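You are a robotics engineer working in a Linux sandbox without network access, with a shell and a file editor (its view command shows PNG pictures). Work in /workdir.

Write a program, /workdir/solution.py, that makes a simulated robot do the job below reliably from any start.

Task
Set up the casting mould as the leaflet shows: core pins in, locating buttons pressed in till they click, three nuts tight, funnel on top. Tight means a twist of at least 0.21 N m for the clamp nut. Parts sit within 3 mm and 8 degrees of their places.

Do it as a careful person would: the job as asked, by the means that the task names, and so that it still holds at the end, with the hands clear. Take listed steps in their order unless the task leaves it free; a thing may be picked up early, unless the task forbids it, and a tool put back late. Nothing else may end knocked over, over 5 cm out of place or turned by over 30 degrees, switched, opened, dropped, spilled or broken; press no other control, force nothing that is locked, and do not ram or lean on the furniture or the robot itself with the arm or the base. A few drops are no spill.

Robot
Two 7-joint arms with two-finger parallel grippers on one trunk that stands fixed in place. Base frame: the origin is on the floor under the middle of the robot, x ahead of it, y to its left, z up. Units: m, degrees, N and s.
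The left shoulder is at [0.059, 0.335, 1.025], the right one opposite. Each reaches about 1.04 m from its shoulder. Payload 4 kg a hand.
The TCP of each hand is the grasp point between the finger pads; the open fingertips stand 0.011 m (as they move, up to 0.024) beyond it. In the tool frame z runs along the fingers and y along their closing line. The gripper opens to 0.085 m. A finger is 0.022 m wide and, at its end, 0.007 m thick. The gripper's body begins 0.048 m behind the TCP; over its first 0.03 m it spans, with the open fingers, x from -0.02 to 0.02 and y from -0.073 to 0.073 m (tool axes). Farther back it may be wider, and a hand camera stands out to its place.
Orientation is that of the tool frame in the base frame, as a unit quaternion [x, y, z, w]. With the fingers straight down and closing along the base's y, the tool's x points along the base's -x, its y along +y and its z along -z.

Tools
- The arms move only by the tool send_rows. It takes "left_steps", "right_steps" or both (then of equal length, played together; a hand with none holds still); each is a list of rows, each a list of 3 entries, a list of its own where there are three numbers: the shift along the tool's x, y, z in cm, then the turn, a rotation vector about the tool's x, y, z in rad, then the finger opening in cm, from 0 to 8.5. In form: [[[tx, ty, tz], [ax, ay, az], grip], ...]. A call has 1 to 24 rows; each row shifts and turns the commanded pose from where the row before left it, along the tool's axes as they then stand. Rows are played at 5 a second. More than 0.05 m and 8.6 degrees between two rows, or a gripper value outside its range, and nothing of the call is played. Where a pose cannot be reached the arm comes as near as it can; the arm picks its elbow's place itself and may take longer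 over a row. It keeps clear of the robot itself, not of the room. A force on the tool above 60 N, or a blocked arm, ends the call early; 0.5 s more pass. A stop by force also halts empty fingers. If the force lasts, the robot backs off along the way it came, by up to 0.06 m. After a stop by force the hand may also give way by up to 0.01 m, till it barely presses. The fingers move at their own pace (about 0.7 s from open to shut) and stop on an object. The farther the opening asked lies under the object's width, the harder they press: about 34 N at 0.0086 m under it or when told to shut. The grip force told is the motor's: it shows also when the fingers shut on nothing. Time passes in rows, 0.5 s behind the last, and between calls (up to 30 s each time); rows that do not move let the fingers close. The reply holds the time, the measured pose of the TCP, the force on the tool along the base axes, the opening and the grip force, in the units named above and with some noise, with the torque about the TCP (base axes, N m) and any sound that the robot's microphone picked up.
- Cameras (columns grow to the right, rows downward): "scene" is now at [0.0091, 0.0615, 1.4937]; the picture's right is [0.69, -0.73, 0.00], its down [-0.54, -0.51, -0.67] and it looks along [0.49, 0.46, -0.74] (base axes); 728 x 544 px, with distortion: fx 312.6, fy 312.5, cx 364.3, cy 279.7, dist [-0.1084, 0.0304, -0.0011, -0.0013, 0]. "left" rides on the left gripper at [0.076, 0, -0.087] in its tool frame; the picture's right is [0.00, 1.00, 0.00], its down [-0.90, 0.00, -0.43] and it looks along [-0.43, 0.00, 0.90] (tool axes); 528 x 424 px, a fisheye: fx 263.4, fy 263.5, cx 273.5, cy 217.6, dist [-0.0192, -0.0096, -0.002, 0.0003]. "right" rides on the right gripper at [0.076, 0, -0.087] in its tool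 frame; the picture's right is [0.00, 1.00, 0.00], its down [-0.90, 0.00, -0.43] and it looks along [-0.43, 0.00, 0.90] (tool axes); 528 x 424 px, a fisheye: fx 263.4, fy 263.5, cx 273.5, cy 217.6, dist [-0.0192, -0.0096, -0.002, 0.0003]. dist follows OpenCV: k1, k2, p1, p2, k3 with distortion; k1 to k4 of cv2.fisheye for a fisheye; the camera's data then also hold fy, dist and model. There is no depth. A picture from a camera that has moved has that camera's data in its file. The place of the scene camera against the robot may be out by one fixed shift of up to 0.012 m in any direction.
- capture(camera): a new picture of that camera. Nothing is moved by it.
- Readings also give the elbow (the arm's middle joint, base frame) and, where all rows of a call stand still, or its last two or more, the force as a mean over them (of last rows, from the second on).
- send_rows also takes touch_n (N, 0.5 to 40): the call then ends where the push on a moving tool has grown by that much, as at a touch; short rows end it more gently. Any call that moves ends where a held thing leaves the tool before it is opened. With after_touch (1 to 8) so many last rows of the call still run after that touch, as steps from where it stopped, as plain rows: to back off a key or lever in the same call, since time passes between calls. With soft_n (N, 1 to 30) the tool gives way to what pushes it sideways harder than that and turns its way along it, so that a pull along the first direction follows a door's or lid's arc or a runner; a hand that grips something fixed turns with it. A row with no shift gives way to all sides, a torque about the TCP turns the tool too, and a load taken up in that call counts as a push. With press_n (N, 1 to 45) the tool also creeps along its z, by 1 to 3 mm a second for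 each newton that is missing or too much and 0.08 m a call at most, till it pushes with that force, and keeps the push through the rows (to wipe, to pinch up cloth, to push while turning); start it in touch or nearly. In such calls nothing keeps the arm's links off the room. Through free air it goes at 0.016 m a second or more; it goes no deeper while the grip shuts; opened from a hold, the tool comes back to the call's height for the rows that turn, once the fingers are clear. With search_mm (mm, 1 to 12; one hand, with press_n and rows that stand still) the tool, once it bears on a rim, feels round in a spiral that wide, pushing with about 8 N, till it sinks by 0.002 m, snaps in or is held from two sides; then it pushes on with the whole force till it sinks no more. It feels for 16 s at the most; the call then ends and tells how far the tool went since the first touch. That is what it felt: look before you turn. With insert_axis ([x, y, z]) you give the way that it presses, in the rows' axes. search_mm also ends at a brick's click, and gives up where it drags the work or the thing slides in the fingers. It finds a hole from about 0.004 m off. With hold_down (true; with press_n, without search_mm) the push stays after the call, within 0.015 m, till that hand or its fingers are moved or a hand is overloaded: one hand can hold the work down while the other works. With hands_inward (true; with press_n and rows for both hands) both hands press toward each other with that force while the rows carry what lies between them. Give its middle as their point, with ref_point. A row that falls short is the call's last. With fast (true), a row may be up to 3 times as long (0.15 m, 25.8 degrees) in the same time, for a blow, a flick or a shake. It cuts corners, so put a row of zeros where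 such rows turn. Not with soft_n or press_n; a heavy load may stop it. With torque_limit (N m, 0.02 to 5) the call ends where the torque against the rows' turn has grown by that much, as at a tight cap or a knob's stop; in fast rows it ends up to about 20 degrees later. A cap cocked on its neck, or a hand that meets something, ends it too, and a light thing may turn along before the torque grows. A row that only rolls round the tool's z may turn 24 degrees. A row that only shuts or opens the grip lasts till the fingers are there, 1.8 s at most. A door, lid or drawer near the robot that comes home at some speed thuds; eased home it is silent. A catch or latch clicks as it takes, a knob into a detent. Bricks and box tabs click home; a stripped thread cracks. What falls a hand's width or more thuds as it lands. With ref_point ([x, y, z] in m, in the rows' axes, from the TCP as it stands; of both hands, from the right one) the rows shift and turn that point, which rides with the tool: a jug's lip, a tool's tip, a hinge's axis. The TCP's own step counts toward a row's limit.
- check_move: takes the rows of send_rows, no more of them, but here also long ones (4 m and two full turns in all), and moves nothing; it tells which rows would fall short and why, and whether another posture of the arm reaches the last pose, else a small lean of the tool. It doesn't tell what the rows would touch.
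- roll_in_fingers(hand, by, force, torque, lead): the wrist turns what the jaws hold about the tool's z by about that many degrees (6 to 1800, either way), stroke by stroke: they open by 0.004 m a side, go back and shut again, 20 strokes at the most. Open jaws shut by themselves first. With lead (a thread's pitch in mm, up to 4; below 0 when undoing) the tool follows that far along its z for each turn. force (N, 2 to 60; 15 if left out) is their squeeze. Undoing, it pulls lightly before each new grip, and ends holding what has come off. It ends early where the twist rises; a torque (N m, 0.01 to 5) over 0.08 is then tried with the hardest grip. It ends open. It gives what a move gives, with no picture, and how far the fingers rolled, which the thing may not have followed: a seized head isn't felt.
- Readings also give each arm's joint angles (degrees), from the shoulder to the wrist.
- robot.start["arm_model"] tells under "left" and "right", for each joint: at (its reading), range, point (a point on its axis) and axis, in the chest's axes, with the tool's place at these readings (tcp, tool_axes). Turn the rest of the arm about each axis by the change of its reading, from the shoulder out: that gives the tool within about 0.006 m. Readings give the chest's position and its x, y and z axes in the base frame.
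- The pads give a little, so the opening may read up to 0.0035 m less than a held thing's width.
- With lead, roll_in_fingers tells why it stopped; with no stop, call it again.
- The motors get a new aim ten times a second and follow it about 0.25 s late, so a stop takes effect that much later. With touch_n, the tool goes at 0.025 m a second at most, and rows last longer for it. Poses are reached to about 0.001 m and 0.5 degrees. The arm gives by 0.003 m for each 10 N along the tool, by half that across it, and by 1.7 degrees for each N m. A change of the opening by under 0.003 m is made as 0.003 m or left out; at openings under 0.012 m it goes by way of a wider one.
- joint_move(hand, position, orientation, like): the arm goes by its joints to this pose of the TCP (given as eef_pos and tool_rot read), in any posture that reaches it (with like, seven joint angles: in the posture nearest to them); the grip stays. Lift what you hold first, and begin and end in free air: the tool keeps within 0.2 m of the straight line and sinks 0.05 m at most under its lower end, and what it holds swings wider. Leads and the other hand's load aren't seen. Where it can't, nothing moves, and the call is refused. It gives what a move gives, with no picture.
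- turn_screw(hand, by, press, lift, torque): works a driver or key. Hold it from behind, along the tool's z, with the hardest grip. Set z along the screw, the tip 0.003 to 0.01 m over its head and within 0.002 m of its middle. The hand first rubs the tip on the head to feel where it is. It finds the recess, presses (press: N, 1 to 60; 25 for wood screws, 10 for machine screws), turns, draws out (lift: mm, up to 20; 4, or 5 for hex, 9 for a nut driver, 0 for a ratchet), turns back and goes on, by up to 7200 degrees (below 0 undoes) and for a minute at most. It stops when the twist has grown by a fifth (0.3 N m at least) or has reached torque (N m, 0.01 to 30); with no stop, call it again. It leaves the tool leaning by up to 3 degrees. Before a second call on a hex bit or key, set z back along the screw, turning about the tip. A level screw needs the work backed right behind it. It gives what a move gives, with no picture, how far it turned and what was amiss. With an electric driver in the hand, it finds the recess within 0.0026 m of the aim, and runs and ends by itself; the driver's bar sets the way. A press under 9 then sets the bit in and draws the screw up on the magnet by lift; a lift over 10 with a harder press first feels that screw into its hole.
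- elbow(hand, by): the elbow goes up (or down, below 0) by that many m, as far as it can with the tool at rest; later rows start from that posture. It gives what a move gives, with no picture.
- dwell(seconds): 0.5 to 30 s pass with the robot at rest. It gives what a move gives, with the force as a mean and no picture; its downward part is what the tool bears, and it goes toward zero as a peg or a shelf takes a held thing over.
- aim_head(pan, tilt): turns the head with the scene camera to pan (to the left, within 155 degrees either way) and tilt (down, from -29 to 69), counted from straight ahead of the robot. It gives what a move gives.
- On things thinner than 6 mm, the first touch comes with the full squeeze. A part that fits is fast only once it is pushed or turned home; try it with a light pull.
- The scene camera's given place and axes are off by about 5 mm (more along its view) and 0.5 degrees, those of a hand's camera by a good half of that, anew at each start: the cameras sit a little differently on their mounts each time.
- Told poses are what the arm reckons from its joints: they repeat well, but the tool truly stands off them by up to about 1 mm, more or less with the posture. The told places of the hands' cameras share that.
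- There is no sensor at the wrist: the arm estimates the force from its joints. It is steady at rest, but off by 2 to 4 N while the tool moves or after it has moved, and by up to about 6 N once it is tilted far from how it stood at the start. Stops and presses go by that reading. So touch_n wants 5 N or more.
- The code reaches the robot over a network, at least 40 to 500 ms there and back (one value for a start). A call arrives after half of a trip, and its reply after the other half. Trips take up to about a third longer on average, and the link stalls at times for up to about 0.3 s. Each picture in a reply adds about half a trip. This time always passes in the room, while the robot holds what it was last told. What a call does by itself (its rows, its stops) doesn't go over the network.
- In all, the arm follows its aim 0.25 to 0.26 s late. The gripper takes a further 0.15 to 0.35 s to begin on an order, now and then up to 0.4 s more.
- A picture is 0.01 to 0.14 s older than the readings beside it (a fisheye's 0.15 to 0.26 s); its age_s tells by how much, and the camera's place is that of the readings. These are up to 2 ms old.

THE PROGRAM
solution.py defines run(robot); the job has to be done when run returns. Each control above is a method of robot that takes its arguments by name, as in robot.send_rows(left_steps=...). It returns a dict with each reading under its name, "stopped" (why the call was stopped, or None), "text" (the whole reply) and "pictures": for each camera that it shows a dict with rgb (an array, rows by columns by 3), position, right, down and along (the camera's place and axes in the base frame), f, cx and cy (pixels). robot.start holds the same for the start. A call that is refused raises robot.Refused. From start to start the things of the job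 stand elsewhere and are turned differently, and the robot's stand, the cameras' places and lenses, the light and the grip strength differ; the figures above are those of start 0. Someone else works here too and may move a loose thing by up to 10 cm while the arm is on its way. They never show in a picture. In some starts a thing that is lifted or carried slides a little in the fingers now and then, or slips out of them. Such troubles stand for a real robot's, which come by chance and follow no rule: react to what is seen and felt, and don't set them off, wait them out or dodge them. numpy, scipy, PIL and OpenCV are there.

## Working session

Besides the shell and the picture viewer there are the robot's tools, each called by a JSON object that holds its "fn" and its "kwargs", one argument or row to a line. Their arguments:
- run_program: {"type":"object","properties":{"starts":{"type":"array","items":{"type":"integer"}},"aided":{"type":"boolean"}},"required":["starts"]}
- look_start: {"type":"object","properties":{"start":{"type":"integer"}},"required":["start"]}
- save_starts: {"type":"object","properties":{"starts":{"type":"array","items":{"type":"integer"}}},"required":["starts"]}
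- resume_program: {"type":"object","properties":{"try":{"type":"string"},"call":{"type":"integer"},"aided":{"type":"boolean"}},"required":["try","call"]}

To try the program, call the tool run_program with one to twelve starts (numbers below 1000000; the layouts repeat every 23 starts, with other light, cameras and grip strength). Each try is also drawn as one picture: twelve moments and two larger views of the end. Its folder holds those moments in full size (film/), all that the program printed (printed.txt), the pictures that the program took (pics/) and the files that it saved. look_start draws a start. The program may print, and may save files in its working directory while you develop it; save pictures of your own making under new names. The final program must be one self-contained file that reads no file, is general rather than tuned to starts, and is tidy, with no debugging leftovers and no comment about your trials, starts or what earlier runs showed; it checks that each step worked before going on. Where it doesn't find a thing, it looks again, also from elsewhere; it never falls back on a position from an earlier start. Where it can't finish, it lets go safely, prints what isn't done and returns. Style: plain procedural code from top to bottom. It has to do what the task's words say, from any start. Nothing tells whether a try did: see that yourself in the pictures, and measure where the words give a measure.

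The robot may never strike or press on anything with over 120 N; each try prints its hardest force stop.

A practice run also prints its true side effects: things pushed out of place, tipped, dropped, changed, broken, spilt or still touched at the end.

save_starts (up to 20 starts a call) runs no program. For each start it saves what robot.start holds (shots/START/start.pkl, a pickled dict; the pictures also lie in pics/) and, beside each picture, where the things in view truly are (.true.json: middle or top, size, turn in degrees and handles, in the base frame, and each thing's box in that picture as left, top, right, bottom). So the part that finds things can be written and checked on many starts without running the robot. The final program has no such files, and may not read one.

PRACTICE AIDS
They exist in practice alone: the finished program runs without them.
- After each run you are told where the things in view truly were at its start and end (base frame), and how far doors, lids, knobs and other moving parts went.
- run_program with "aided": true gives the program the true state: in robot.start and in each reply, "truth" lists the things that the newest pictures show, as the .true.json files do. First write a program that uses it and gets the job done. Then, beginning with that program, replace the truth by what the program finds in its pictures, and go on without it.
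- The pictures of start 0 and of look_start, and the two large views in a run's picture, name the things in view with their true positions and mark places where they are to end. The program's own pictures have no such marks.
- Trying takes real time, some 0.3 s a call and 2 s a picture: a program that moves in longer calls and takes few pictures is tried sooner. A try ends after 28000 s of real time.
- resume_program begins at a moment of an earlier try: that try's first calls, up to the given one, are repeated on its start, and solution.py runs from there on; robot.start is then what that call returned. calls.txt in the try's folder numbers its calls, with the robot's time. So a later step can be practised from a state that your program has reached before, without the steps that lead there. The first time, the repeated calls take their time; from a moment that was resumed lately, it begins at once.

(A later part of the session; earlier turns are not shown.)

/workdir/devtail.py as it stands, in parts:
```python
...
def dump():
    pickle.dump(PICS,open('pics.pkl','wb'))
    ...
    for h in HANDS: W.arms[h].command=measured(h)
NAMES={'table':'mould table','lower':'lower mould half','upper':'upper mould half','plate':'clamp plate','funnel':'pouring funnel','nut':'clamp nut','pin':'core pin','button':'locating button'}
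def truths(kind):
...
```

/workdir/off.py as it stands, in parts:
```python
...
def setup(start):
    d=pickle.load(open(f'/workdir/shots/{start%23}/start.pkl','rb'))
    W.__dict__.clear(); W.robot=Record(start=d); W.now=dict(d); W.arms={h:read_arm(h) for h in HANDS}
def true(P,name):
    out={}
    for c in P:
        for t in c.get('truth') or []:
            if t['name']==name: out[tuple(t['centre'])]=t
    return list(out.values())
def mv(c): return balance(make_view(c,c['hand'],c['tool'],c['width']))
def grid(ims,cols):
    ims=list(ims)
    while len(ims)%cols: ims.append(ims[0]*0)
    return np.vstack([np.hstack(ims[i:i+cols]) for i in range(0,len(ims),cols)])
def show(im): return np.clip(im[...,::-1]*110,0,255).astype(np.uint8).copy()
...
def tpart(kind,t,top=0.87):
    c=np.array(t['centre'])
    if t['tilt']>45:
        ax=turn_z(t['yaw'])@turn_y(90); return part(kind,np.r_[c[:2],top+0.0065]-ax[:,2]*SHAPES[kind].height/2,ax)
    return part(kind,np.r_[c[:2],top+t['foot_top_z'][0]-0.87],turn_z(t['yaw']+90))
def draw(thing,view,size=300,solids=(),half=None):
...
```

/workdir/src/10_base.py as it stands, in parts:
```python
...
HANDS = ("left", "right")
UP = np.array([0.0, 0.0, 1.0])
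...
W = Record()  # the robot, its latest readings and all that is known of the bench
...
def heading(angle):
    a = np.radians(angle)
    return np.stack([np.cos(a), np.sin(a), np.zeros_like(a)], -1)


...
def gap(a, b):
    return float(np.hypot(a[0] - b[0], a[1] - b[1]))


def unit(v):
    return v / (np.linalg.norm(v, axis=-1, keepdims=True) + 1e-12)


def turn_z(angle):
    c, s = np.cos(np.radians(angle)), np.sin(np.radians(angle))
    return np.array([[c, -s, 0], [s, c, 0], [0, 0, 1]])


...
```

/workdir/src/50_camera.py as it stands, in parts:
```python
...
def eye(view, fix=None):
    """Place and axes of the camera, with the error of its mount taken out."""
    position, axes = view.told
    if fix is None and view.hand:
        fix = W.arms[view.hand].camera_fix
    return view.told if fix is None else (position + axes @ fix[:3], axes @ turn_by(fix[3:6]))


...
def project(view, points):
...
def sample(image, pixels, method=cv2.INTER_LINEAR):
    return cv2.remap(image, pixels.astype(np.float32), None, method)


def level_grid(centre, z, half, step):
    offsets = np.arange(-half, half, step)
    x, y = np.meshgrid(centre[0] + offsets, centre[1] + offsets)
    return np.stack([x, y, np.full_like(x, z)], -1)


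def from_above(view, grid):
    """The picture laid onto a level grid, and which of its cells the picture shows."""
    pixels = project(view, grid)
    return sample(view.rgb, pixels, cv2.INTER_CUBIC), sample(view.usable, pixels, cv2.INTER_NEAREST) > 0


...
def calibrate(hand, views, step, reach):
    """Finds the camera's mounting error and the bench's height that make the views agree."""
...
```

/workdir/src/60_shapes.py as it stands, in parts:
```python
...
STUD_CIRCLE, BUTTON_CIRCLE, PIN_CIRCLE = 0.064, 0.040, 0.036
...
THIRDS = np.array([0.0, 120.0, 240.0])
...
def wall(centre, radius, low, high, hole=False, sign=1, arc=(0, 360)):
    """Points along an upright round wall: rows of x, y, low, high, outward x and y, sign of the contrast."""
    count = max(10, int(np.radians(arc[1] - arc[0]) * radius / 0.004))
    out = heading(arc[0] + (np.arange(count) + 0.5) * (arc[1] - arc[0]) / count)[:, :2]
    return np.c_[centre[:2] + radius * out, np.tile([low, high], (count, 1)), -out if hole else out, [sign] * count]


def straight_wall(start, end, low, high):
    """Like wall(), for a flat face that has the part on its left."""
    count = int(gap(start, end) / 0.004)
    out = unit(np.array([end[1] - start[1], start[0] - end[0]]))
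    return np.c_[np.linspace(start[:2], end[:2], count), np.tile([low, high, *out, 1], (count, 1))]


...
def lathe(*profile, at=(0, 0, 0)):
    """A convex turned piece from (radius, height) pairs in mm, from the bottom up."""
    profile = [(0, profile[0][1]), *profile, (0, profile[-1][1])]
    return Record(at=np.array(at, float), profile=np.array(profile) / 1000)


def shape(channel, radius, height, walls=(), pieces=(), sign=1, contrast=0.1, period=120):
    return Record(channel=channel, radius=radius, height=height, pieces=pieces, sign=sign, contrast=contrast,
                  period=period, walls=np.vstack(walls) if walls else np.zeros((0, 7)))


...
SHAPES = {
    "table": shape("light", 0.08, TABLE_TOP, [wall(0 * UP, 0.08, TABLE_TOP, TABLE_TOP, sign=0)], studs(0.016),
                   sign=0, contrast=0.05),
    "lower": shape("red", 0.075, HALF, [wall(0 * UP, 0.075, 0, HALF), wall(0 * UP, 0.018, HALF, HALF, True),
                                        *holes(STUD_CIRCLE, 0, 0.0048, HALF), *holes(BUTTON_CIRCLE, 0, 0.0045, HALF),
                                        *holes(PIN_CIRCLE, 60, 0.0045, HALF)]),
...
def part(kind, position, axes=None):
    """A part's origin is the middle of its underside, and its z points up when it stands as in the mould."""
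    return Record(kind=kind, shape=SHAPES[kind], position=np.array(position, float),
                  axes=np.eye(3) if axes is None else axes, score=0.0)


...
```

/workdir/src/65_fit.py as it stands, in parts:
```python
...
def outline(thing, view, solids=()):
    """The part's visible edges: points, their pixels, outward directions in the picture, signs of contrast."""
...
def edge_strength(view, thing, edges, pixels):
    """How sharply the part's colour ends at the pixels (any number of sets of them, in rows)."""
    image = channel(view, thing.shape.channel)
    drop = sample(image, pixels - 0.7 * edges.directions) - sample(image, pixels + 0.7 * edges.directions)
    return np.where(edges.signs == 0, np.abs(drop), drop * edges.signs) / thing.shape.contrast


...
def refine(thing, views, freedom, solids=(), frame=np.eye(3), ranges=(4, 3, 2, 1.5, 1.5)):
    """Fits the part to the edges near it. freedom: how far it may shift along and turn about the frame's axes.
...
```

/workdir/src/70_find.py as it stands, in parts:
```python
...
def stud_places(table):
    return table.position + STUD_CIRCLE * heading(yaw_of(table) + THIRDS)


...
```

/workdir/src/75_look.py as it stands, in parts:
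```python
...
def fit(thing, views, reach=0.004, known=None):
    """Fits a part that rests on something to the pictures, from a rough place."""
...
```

View /workdir/v/a.png

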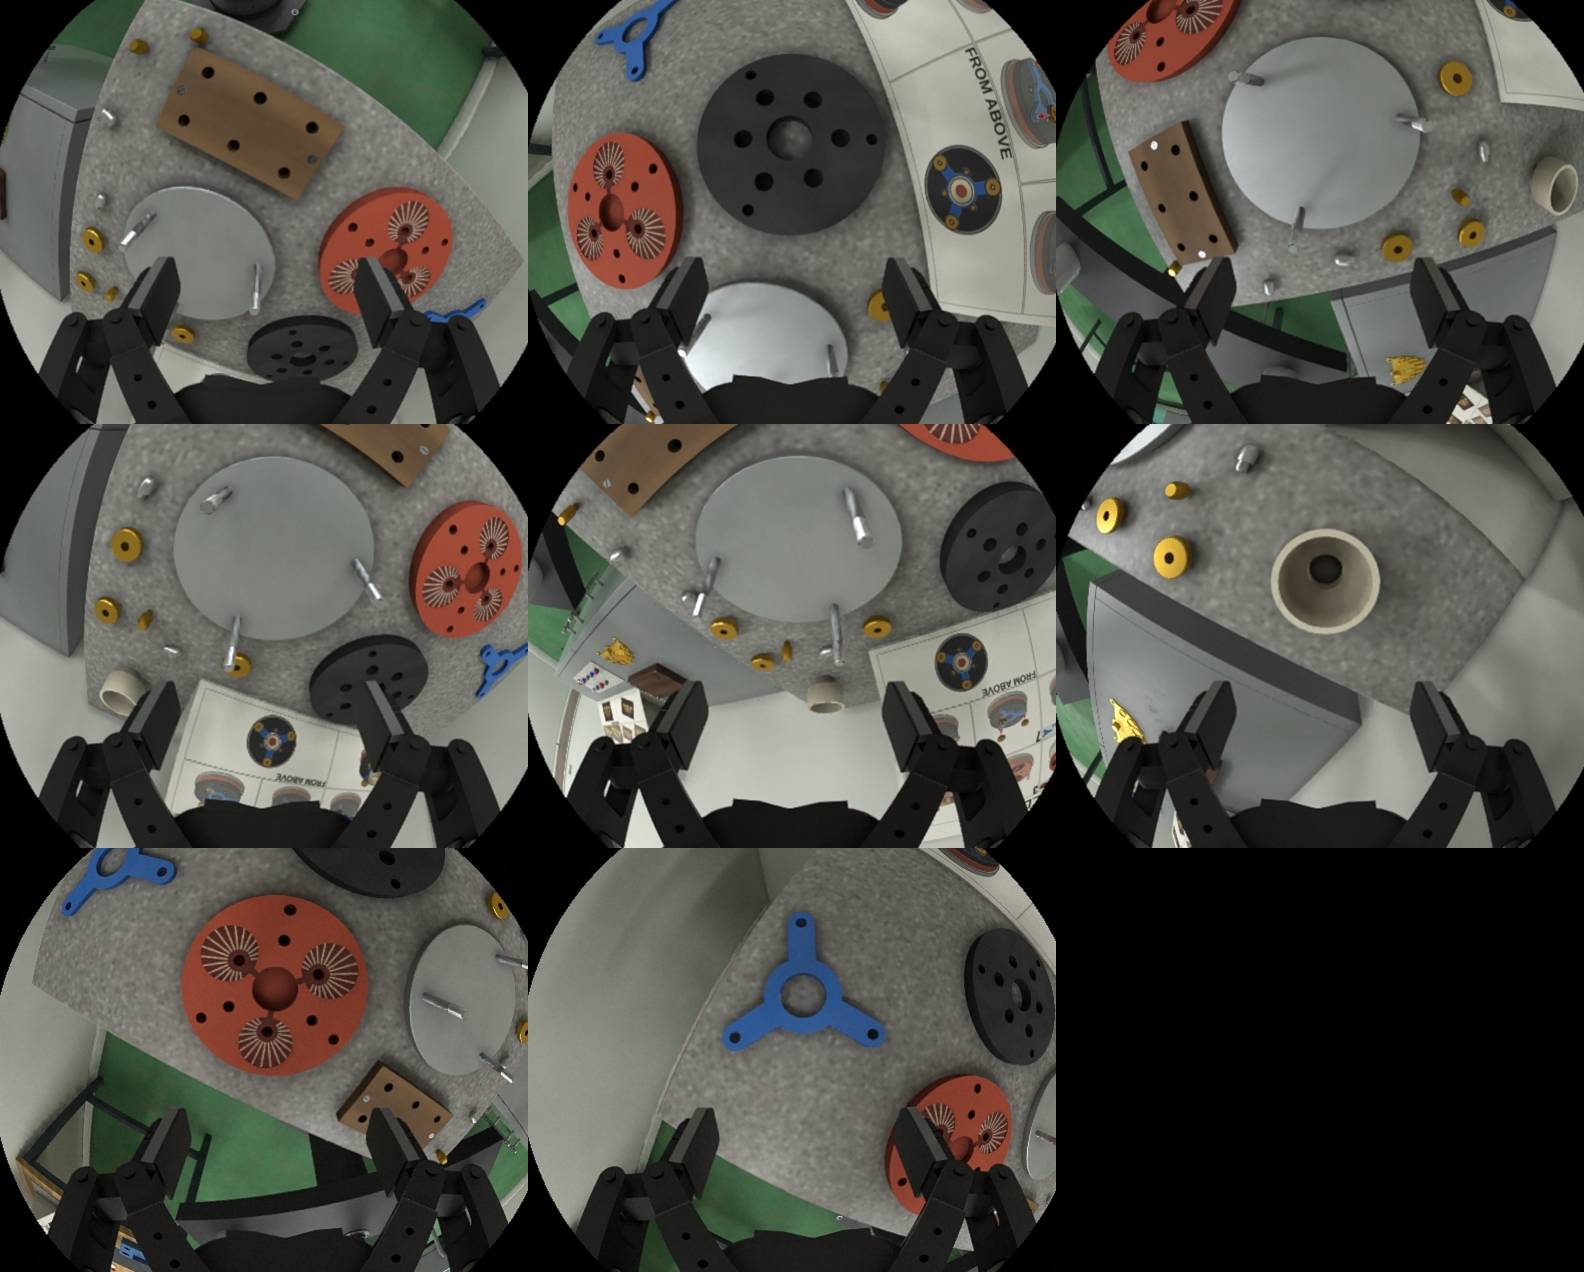

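```bash
cd /workdir && cat > t_b.py <<'EOF'
from off import *
import os
def load(path,start):
    P=pickle.load(open(path,'rb')); setup(start)
    W.middle=np.array(true(P,'lower mould half')[0]['centre']); W.top=0.868; W.bench=None
    V=[mv(c) for c in P]
    for v,c in zip(V,P): v.tag=c['tag']; v.c=c
    cache=path+'.cal'
    if os.path.exists(cache):
        f=pickle.load(open(cache,'rb'))
        for h in f: W.arms[h].camera_fix=f[h]
        W.top=0.87
        return P,V
    f={}
    for h in HANDS:
        o=[v for v in V if v.hand==h and v.tag=='over']
        if not o: continue
        W.top=0.868
        calibrate(h,o,0.0015,0.018); r=calibrate(h,o,0.0012,0.004); print(h,r,W.arms[h].camera_fix*1000,W.top)
        a=[v for v in V if v.hand==h]
        r=calibrate(h,a[:14],0.001,0.003); print(h,r,W.arms[h].camera_fix*1000,W.top)
        f[h]=W.arms[h].camera_fix
    pickle.dump(f,open(cache,'wb'))
    W.top=0.87
    return P,V
if __name__=='__main__':
    for s in (4,22):
        t=time.time(); P,V=load(f'runs/011_start{s}/pics.pkl',s); print(time.time()-t)
EOF
python3 t_b.py
```

```text
left (348, np.float64(0.00017468550499945626)) [-2.21 -0.49  3.88 -5.34  2.99 -1.  ] 0.8689648712489395
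left (901, np.float64(0.0001658431078174344)) [-2.2  -0.19  3.71 -5.21  3.04 -1.13] 0.8695071702700226
right (350, np.float64(0.0002660884680906611)) [ 4.57  0.93  2.72 -2.3  -0.03  2.24] 0.8683799176012786
right (1742, np.float64(0.0004732448811488807)) [ 3.54  1.28  3.08 -2.16  3.4  -0.51] 0.8701605495907674
10.098435640335083
left (323, np.float64(0.00010017381469606958)) [-1.84 -3.57  1.76  1.55 -0.98  0.72] 0.8679129108385396
left (2357, np.float64(0.00018422212418869877)) [-2.05 -2.79  2.19  2.66 -1.27  1.55] 0.8698204730020405
6.000303030014038
```

```bash
cd /workdir && cat > t_c.py <<'EOF'
from t_b import *
P,V=load('runs/011_start22/pics.pkl',22)
print([(v.tag,v.hand) for v in V])
def top(v,c,z,half=0.09,step=0.00025):
    g=level_grid(c,z,half,step); im=show(from_above(v,g)[0])[::-1].copy(); return im
ims=[]
for tag,z in (('lower',0.886),('upper',0.886),('plate',0.878),('rack',0.886)):
    v=[v for v in V if v.tag==tag][0]; ims.append(top(v,v.c['target'],z))
cv2.imwrite('v/a.png',grid(ims,2))
EOF
python3 t_c.py
```

```text
[('over', 'left'), ('over', 'left'), ('over', 'left'), ('over', 'left'), ('rack', 'left'), ('lower', 'left'), ('upper', 'left'), ('plate', 'left'), ('table', 'left'), ('table', 'left'), ('table', 'left'), ('funnel', 'left'), ('nut', 'left'), ('pin', 'left'), ('pin', 'left'), ('button', 'left'), ('button', 'left'), ('button', 'left'), ('button', 'left'), ('button', 'left'), ('button', 'left'), ('button', 'left'), ('button', 'left'), ('button', 'left')]
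```

View /workdir/v/a.png

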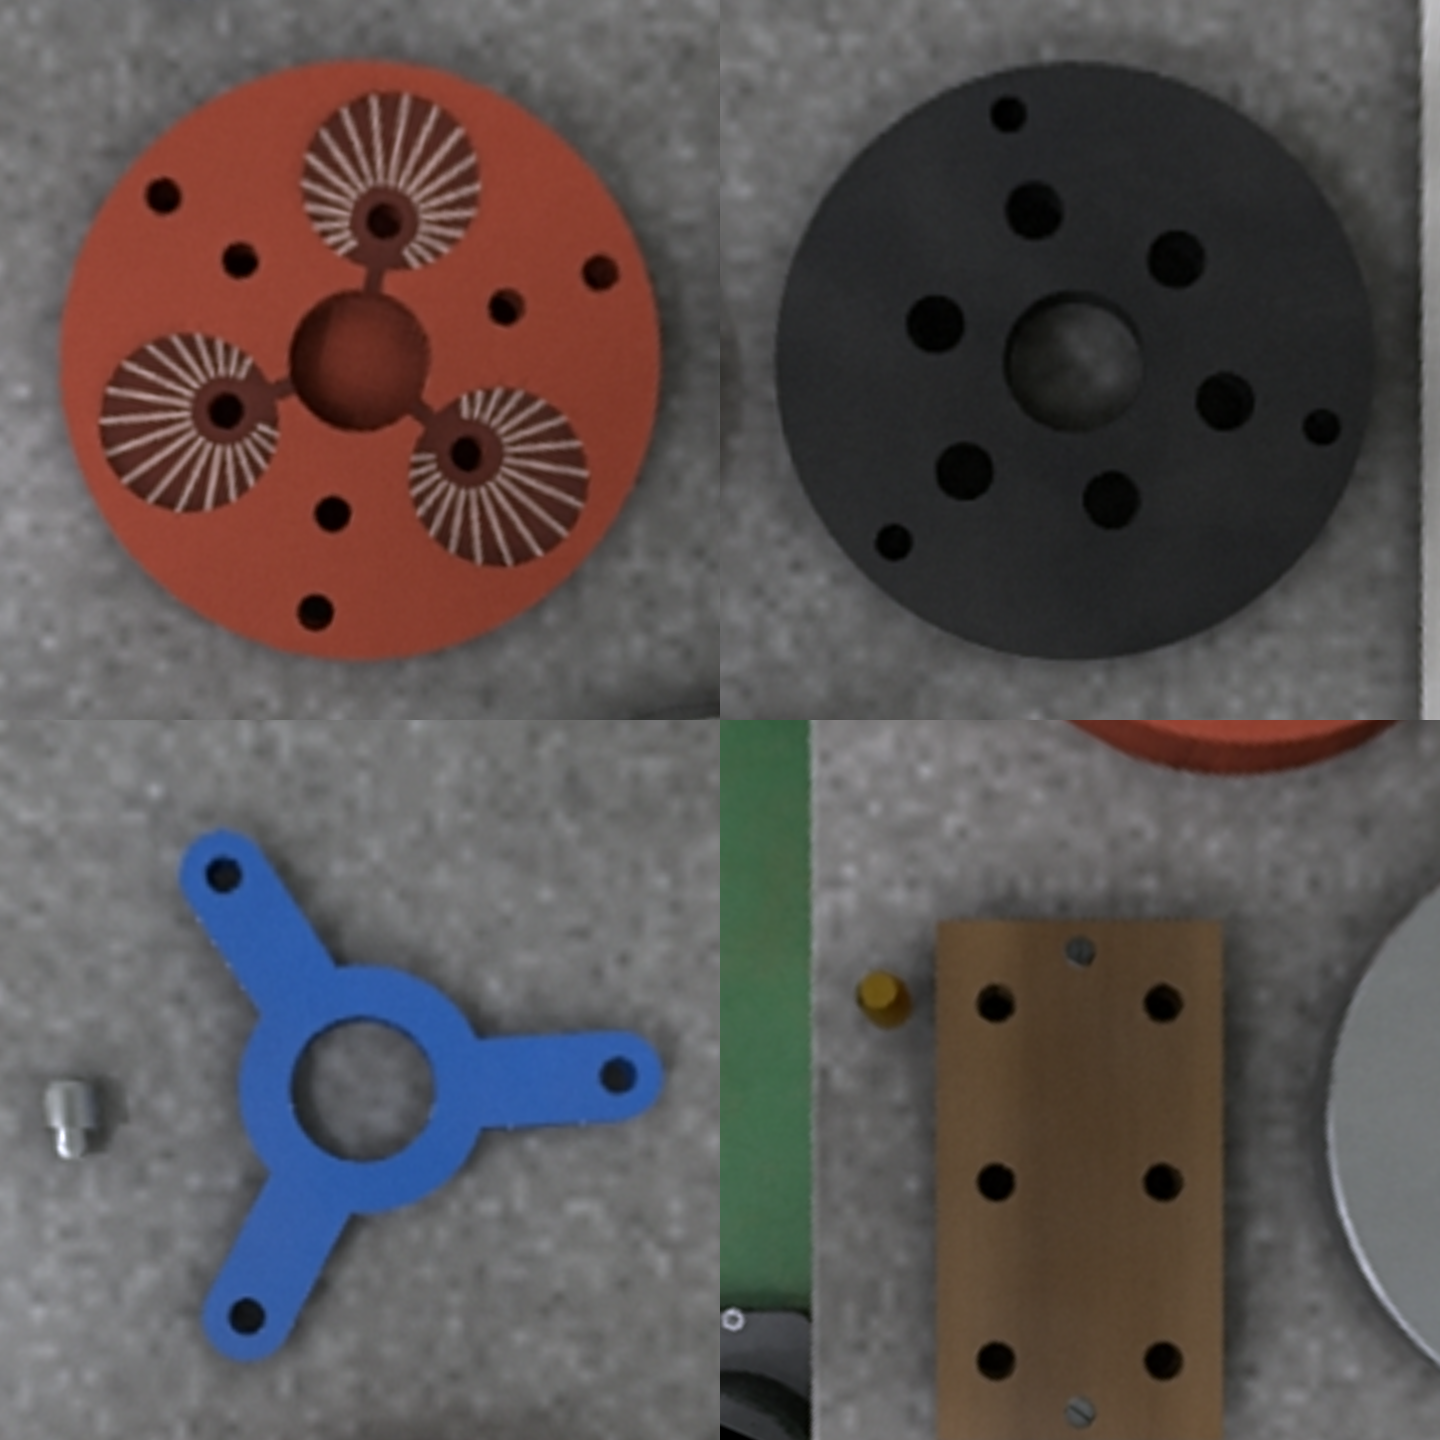

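```bash
cd /workdir && cat > t_c.py <<'EOF'
from t_b import *
ims=[]
for s in (22,4):
    P,V=load(f'runs/011_start{s}/pics.pkl',s)
    for v in V:
        if v.tag in('button','pin','nut'):
            T=true(P,NAMES[v.tag]); t=min(T,key=lambda t:gap(t['centre'],v.c['target']))
            th=tpart(v.tag,t); f=fit(th,[v],0.002,[]) if v.tag!='button' else refine(th,[v],[.002,.002,0,0,0,5])
            ims.append(draw(f,v,260,half=36))
cv2.imwrite('v/a.png',grid(ims,6))
EOF
python3 t_c.py
```

```text
(no output)
```

View /workdir/v/a.png

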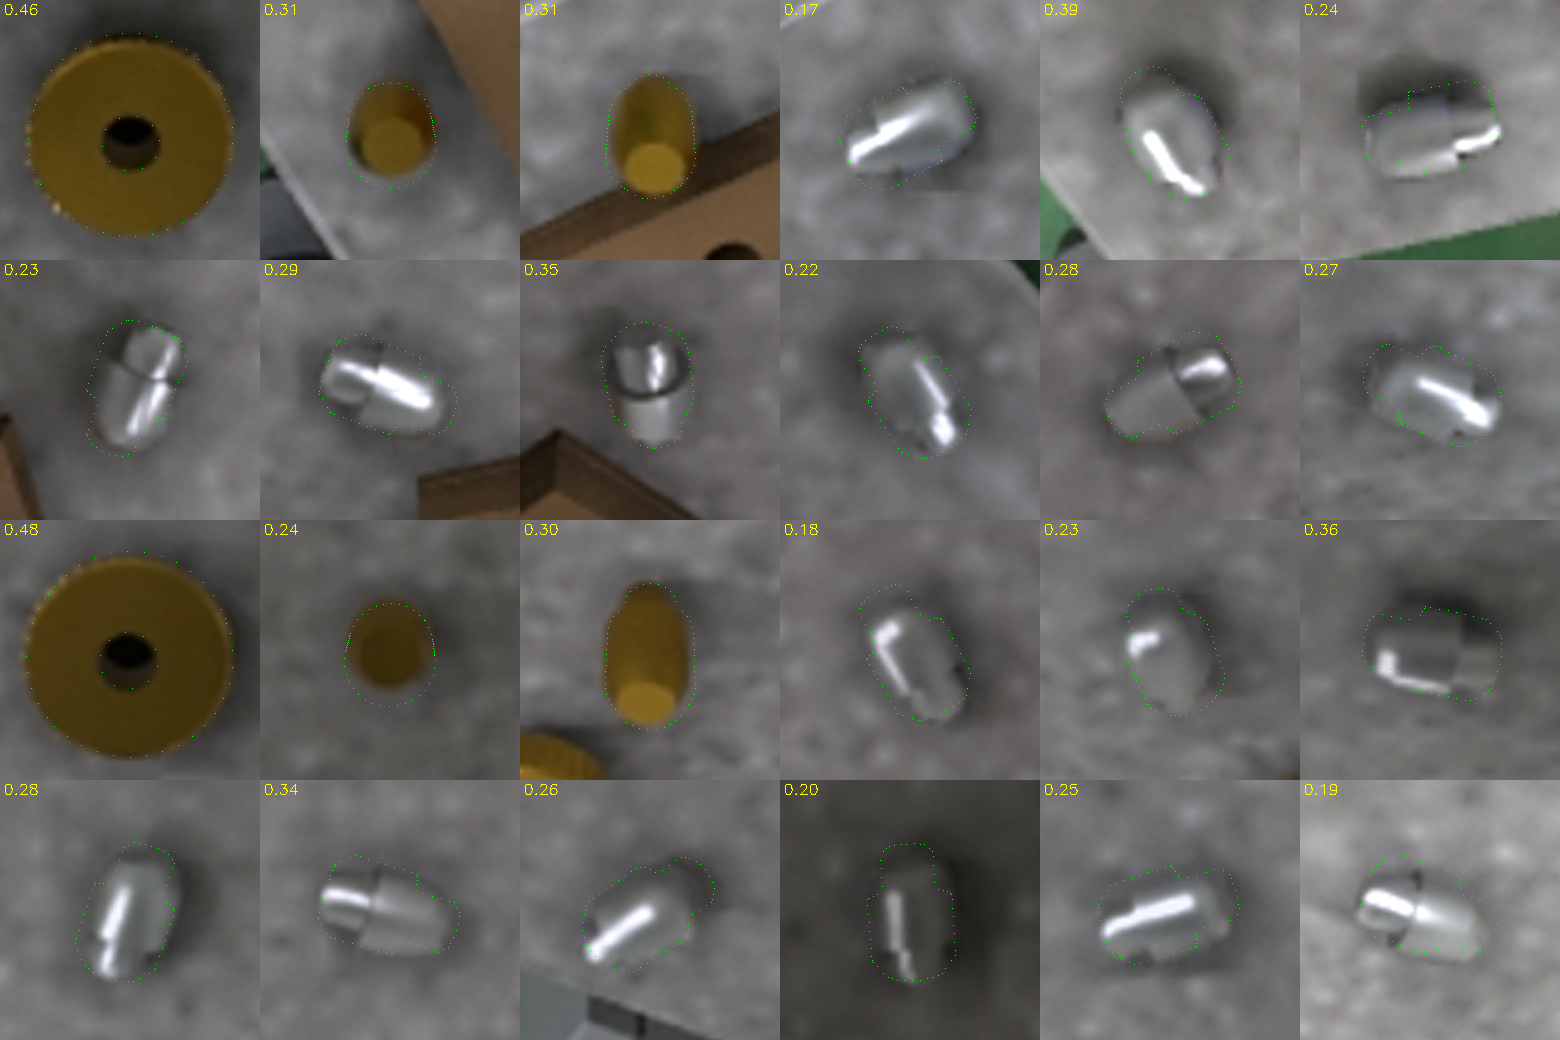

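```bash
cd /workdir && cat > t_c.py <<'EOF'
from t_b import *
ims=[]
for s in (22,4):
    P,V=load(f'runs/011_start{s}/pics.pkl',s)
    for v in V:
        if v.tag in('button',):
            T=true(P,NAMES[v.tag]); t=min(T,key=lambda t:gap(t['centre'],v.c['target']))
            g=level_grid([0,0],0.8765,0.018,0.00014)@turn_z(t['yaw']).T+np.r_[t['centre'][:2],0]
            im=from_above(v,g)[0]; m=np.median(im); im=np.clip(128+np.log(np.maximum(im,0.01)/m)*170,0,255).astype(np.uint8)[::-1,:,::-1].copy()
            s_=unit(eye(v)[0]-t['centre'])@turn_z(t['yaw'])
            cv2.putText(im,'%.1f %.1f %.1f'%tuple(s_),(3,14),0,0.5,(0,255,255))
            ims.append(im[:256,:256])
cv2.imwrite('v/a.png',grid(ims,6))
EOF
python3 t_c.py
```

```text
(no output)
```

View /workdir/v/a.png

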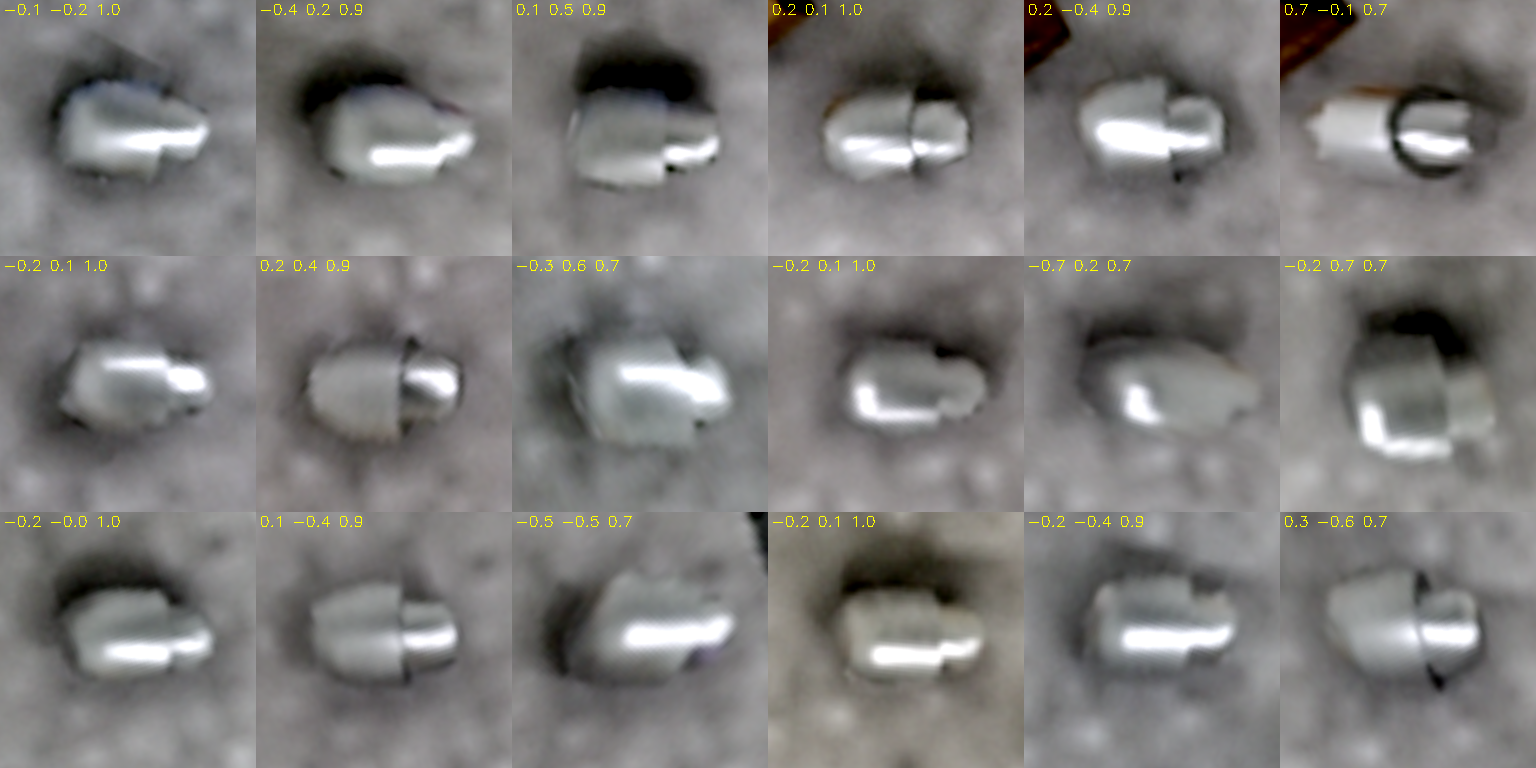

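```bash
cd /workdir && cat > t_c.py <<'EOF'
from t_b import *
ims=[]
def side(v,base,half=0.02,h0=-0.005,h1=0.08,step=0.0002):
    d=unit((eye(v)[0]-base)*[1,1,0]); a=np.cross(UP,d)
    u,z=np.meshgrid(np.arange(-half,half,step),np.arange(h1,h0,-step))
    g=base+u[...,None]*a+z[...,None]*UP
    im=show(from_above(v,g)[0])
    for k in range(0,80,10):
        y=int((h1-k/1000)/step); im[y,:8]=(0,255,0); im[y,-8:]=(0,255,0)
    el=np.degrees(np.arcsin(unit(eye(v)[0]-base-0.04*UP)[2])); cv2.putText(im,'%d %d'%(el,1000*np.linalg.norm(eye(v)[0]-base)),(3,14),0,0.5,(0,255,255))
    return im,el
for s in (22,4):
    P,V=load(f'runs/011_start{s}/pics.pkl',s)
    t=tpart('table',true(P,'mould table')[0]); t=refine(t,[v for v in V if v.tag=='table'],[.003,.003,0,0,0,3])
    print(t.score,t.position)
    for v in V:
        if v.tag!='over':
            for b in stud_places(t):
                px=project(v,np.array([b,b+0.074*UP]))
                if sample(v.usable,px[None],0).min()>0 and np.linalg.norm(eye(v)[0]-b)<0.22:
                    ims.append(side(v,b))
ims.sort(key=lambda x:x[1])
cv2.imwrite('v/a.png',grid([i for i,_ in ims[:16]],8))
EOF
python3 t_c.py
```

```text
0.46324063030047974 [0.53 0.39 0.87]
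0.4052265296988782 [ 0.62 -0.14  0.87]
```

View /workdir/v/a.png

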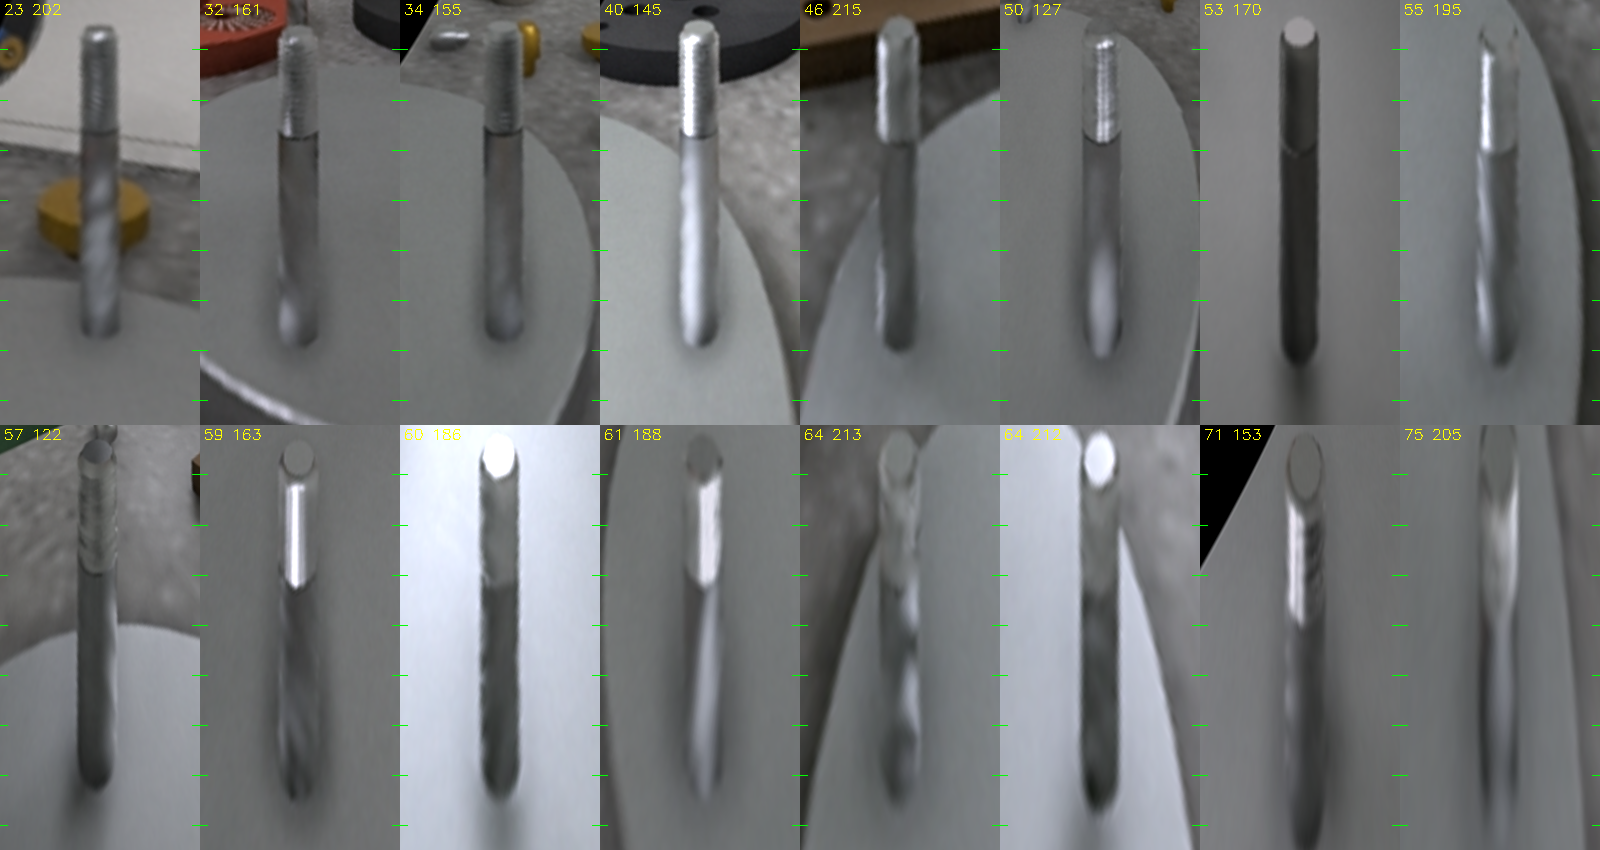

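```bash
cd /workdir && cat > t_c.py <<'EOF'
from t_b import *
def side(v,base,half=0.02,h0=-0.005,h1=0.08,step=0.0002):
    d=unit((eye(v)[0]-base)*[1,1,0]); a=np.cross(UP,d)
    u,z=np.meshgrid((np.arange(300)-149.5)*half/150,h1-np.arange(300)*half/150)
    g=base+u[...,None]*a+z[...,None]*UP
    im=show(from_above(v,g)[0]*1.3)
    for k in range(0,60,5):
        y=int((h1-k/1000)/half*150)
        if 0<=y<300: im[y,:8]=(0,255,0); im[y,-8:]=(0,255,0)
    for k in range(-30,31,5):
        x=int(150+k/1000/half*150)
        if 0<=x<300: im[-8:,x]=(0,255,0)
    el=np.degrees(np.arcsin(unit(eye(v)[0]-base-0.01*UP)[2])); cv2.putText(im,'%d %d'%(el,1000*np.linalg.norm(eye(v)[0]-base)),(3,14),0,0.5,(0,255,255))
    return im,el+np.linalg.norm(eye(v)[0]-base)*100
R={k:[] for k in('funnel','nut','pin')}
for s in (22,4):
    P,V=load(f'runs/011_start{s}/pics.pkl',s)
    for kind,half,h1 in (('funnel',0.04,0.065),('nut',0.02,0.028),('pin',0.02,0.032)):
        for T in true(P,NAMES[kind]):
            b=np.r_[T['centre'][:2],0.87]
            for v in V:
                px=project(v,np.array([b,b+0.024*UP]))
                if sample(v.usable,px[None],0).min()>0 and np.linalg.norm(eye(v)[0]-b)<0.25:
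                    R[kind].append(side(v,b,half,h1=h1))
ims=[]
for k in R:
    R[k].sort(key=lambda x:x[1]); ims+=[i for i,_ in (R[k]*2)[:5]]
cv2.imwrite('v/a.png',grid(ims,5))
EOF
python3 t_c.py
```

```text
(no output)
```

View /workdir/v/a.png

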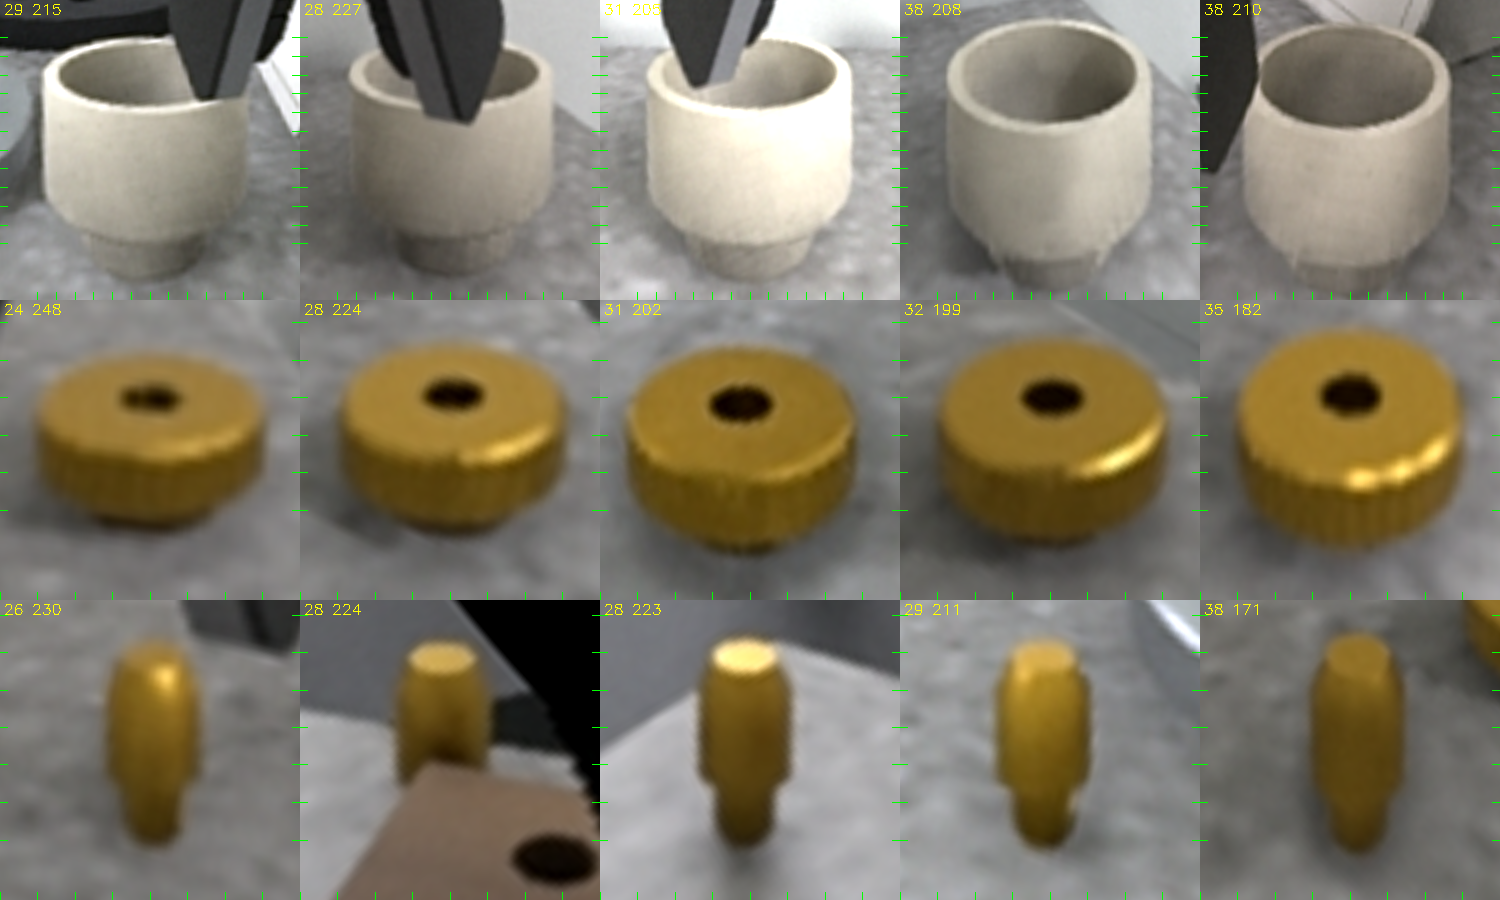

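```bash
cd /workdir && sed -i 's/ax=turn_z(t\[.yaw.\])@turn_y(90)/ax=turn_z(t["yaw"]+180)@turn_y(90)/' off.py && cat > t_c.py <<'EOF'
from t_b import *
from scipy.optimize import minimize
def rackw(l,w,h,hx,hy,r):
    c=np.array([[1, 1], [-1, 1], [-1, -1], [1, -1], [1, 1]])*[l/1000,w/1000]; h/=1000
    return [straight_wall(a,b,0,h) for a,b in zip(c,c[1:])]+[wall(np.array([x,y])/1000,r/1000,h,h,True) for y in(-hy,hy) for x in(-hx,0,hx)]
M={'funnel':([16,16.5,12,20,22,27],lambda p:shape("ivory",0.027,0.046,pieces=[lathe((p[0],0),(p[1],p[2])),lathe((p[3],p[2]),(p[5],p[4]),(p[5],46))],contrast=0.05,period=0)),
'nut':([9,4,15,4.2],lambda p:shape("yellow",0.015,0.014,[wall(0*UP,p[3]/1000,0.014,0.014,True)],[lathe((p[0],0),(p[0],p[1])),lathe((p[2]-.6,p[1]),(p[2],p[1]+.6),(p[2],13.4),(p[2]-.6,14))],period=0)),
'pin':([3,1.5,4,8,6.4,18,4.3],lambda p:shape("yellow",0.0065,0.024,period=0,pieces=[lathe((p[0],0),(p[2],p[1]),(p[2],p[3])),lathe((p[4],p[3]),(p[4],p[5]),(p[6],24))])),
'button':([3,1.5,4,8,6.4,14,4.3],lambda p:shape("light",0.0065,0.02,sign=0,contrast=0.06,period=0,pieces=[lathe((p[0],0),(p[2],p[1]),(p[2],p[3])),lathe((p[4],p[3]),(p[4],p[5]),(p[6],20))])),
'rack':([66,36,16,45,21,4.7],lambda p:shape("red",0.077,0.016,rackw(*p),contrast=0.05,period=180)),
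'table':([80,14,3,70,4],lambda p:shape("light",0.08,0.014,[wall(0*UP,p[0]/1000,p[1]/1000,p[1]/1000,sign=0)],[lathe((p[4],16),(p[4],p[3]),(p[2],74),at=STUD_CIRCLE*heading(a)) for a in THIRDS],sign=0,contrast=0.05))}
kind=sys.argv[1]; p,mk=M[kind]; p=np.array(p,float); SHAPES[kind]=mk(p)
obs=[]
for s in (22,4):
    P,V=load(f'runs/011_start{s}/pics.pkl',s)
    for v in V:
        if v.hand: v.told=eye(v); v.hand=None
    if kind=='rack':
        r=[v for v in V if v.tag=='rack']; T=[fit(part('rack',np.r_[r[0].c['target'][:2],0.87]),r,0.008,[])]
    else: T=[tpart(kind,t) for t in true(P,NAMES[kind])]
    for t in T:
        vs=[v for v in V if np.linalg.norm(eye(v)[0]-t.position)<(0.19 if kind in('pin','button','nut') else 0.26) and outline(t,v).share>0.9]
        if kind in('rack','table'): obs.append([t,vs])
        else: obs+=[[t,[v]] for v in vs]
print(len(obs))
def sc(p):
    s=mk(p); tot=0;n=0
    for t,vs in obs:
        t.shape=s
        for v in vs:
            e=outline(t,v); tot+=np.tanh(0.5*edge_strength(v,t,e,e.pixels[None])).mean(); n+=1
    return -tot/n
for it in range(3):
    for o in obs: o[0].shape=mk(p); o[0]=refine(o[0],o[1],[.002,.002,0,0,0,3])
    for i in range(len(p)):
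        d=np.arange(-4,4.1,1)*(0.5 if it==0 or kind=='rack' else 0.2); f=[sc(p+x*np.eye(len(p))[i]) for x in d]; p[i]+=d[np.argmin(f)]
    print(kind,p,sc(p))
EOF
for k in funnel nut pin; do python3 t_c.py $k; done & for k in button rack table; do python3 t_c.py $k; done; wait
```

```text
7
funnel [15.  18.5 10.  19.  21.5 27.5] -0.47841818879711706
funnel [15.2 18.7  9.6 19.8 20.9 27.7] -0.5294807693774207
funnel [15.8 19.1  9.4 20.6 20.9 27.9] -0.5608239484418533
20
nut [10.   6.  15.   3.2] -0.6822441812200221
nut [ 9.2  6.4 15.   3.2] -0.7162918206967591
nut [ 8.4  6.4 14.8  3.2] -0.7183106073232262
30
button [ 3.   2.   4.   8.   5.9 14.5  3.8] -0.565621457671556
button [ 2.4  2.   3.8  7.2  5.7 14.5  3.4] -0.6141974371240064
button [ 2.4  2.4  3.6  7.2  5.5 14.7  2.8] -0.6436981114597393
2
rack [66.  35.5 16.  44.5 23.   4.7] -0.27164115827275004
rack [66.  35.5 16.  44.5 23.   4.7] -0.27142962045457836
rack [66.  35.5 16.  44.5 23.   4.7] -0.27120832505659376
2
table [79.5 13.5  3.  68.5  4. ] -0.7826324637646876
table [79.5 13.5  3.  68.5  3.8] -0.7849819179430165
table [79.5 13.5  3.  69.3  3.8] -0.7861049829918964
19
pin [ 3.   3.5  4.  10.   5.9 18.   4.3] -0.7137865612693962
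pin [ 2.8  3.3  4.2  9.2  5.9 18.   4.3] -0.7645036963513355
pin [ 2.8  4.1  4.2  8.4  5.9 18.   4.3] -0.7678405444892148<string>:583: RuntimeWarning: divide by zero encountered in scalar divide
<string>:583: RuntimeWarning: divide by zero encountered in scalar divide
```

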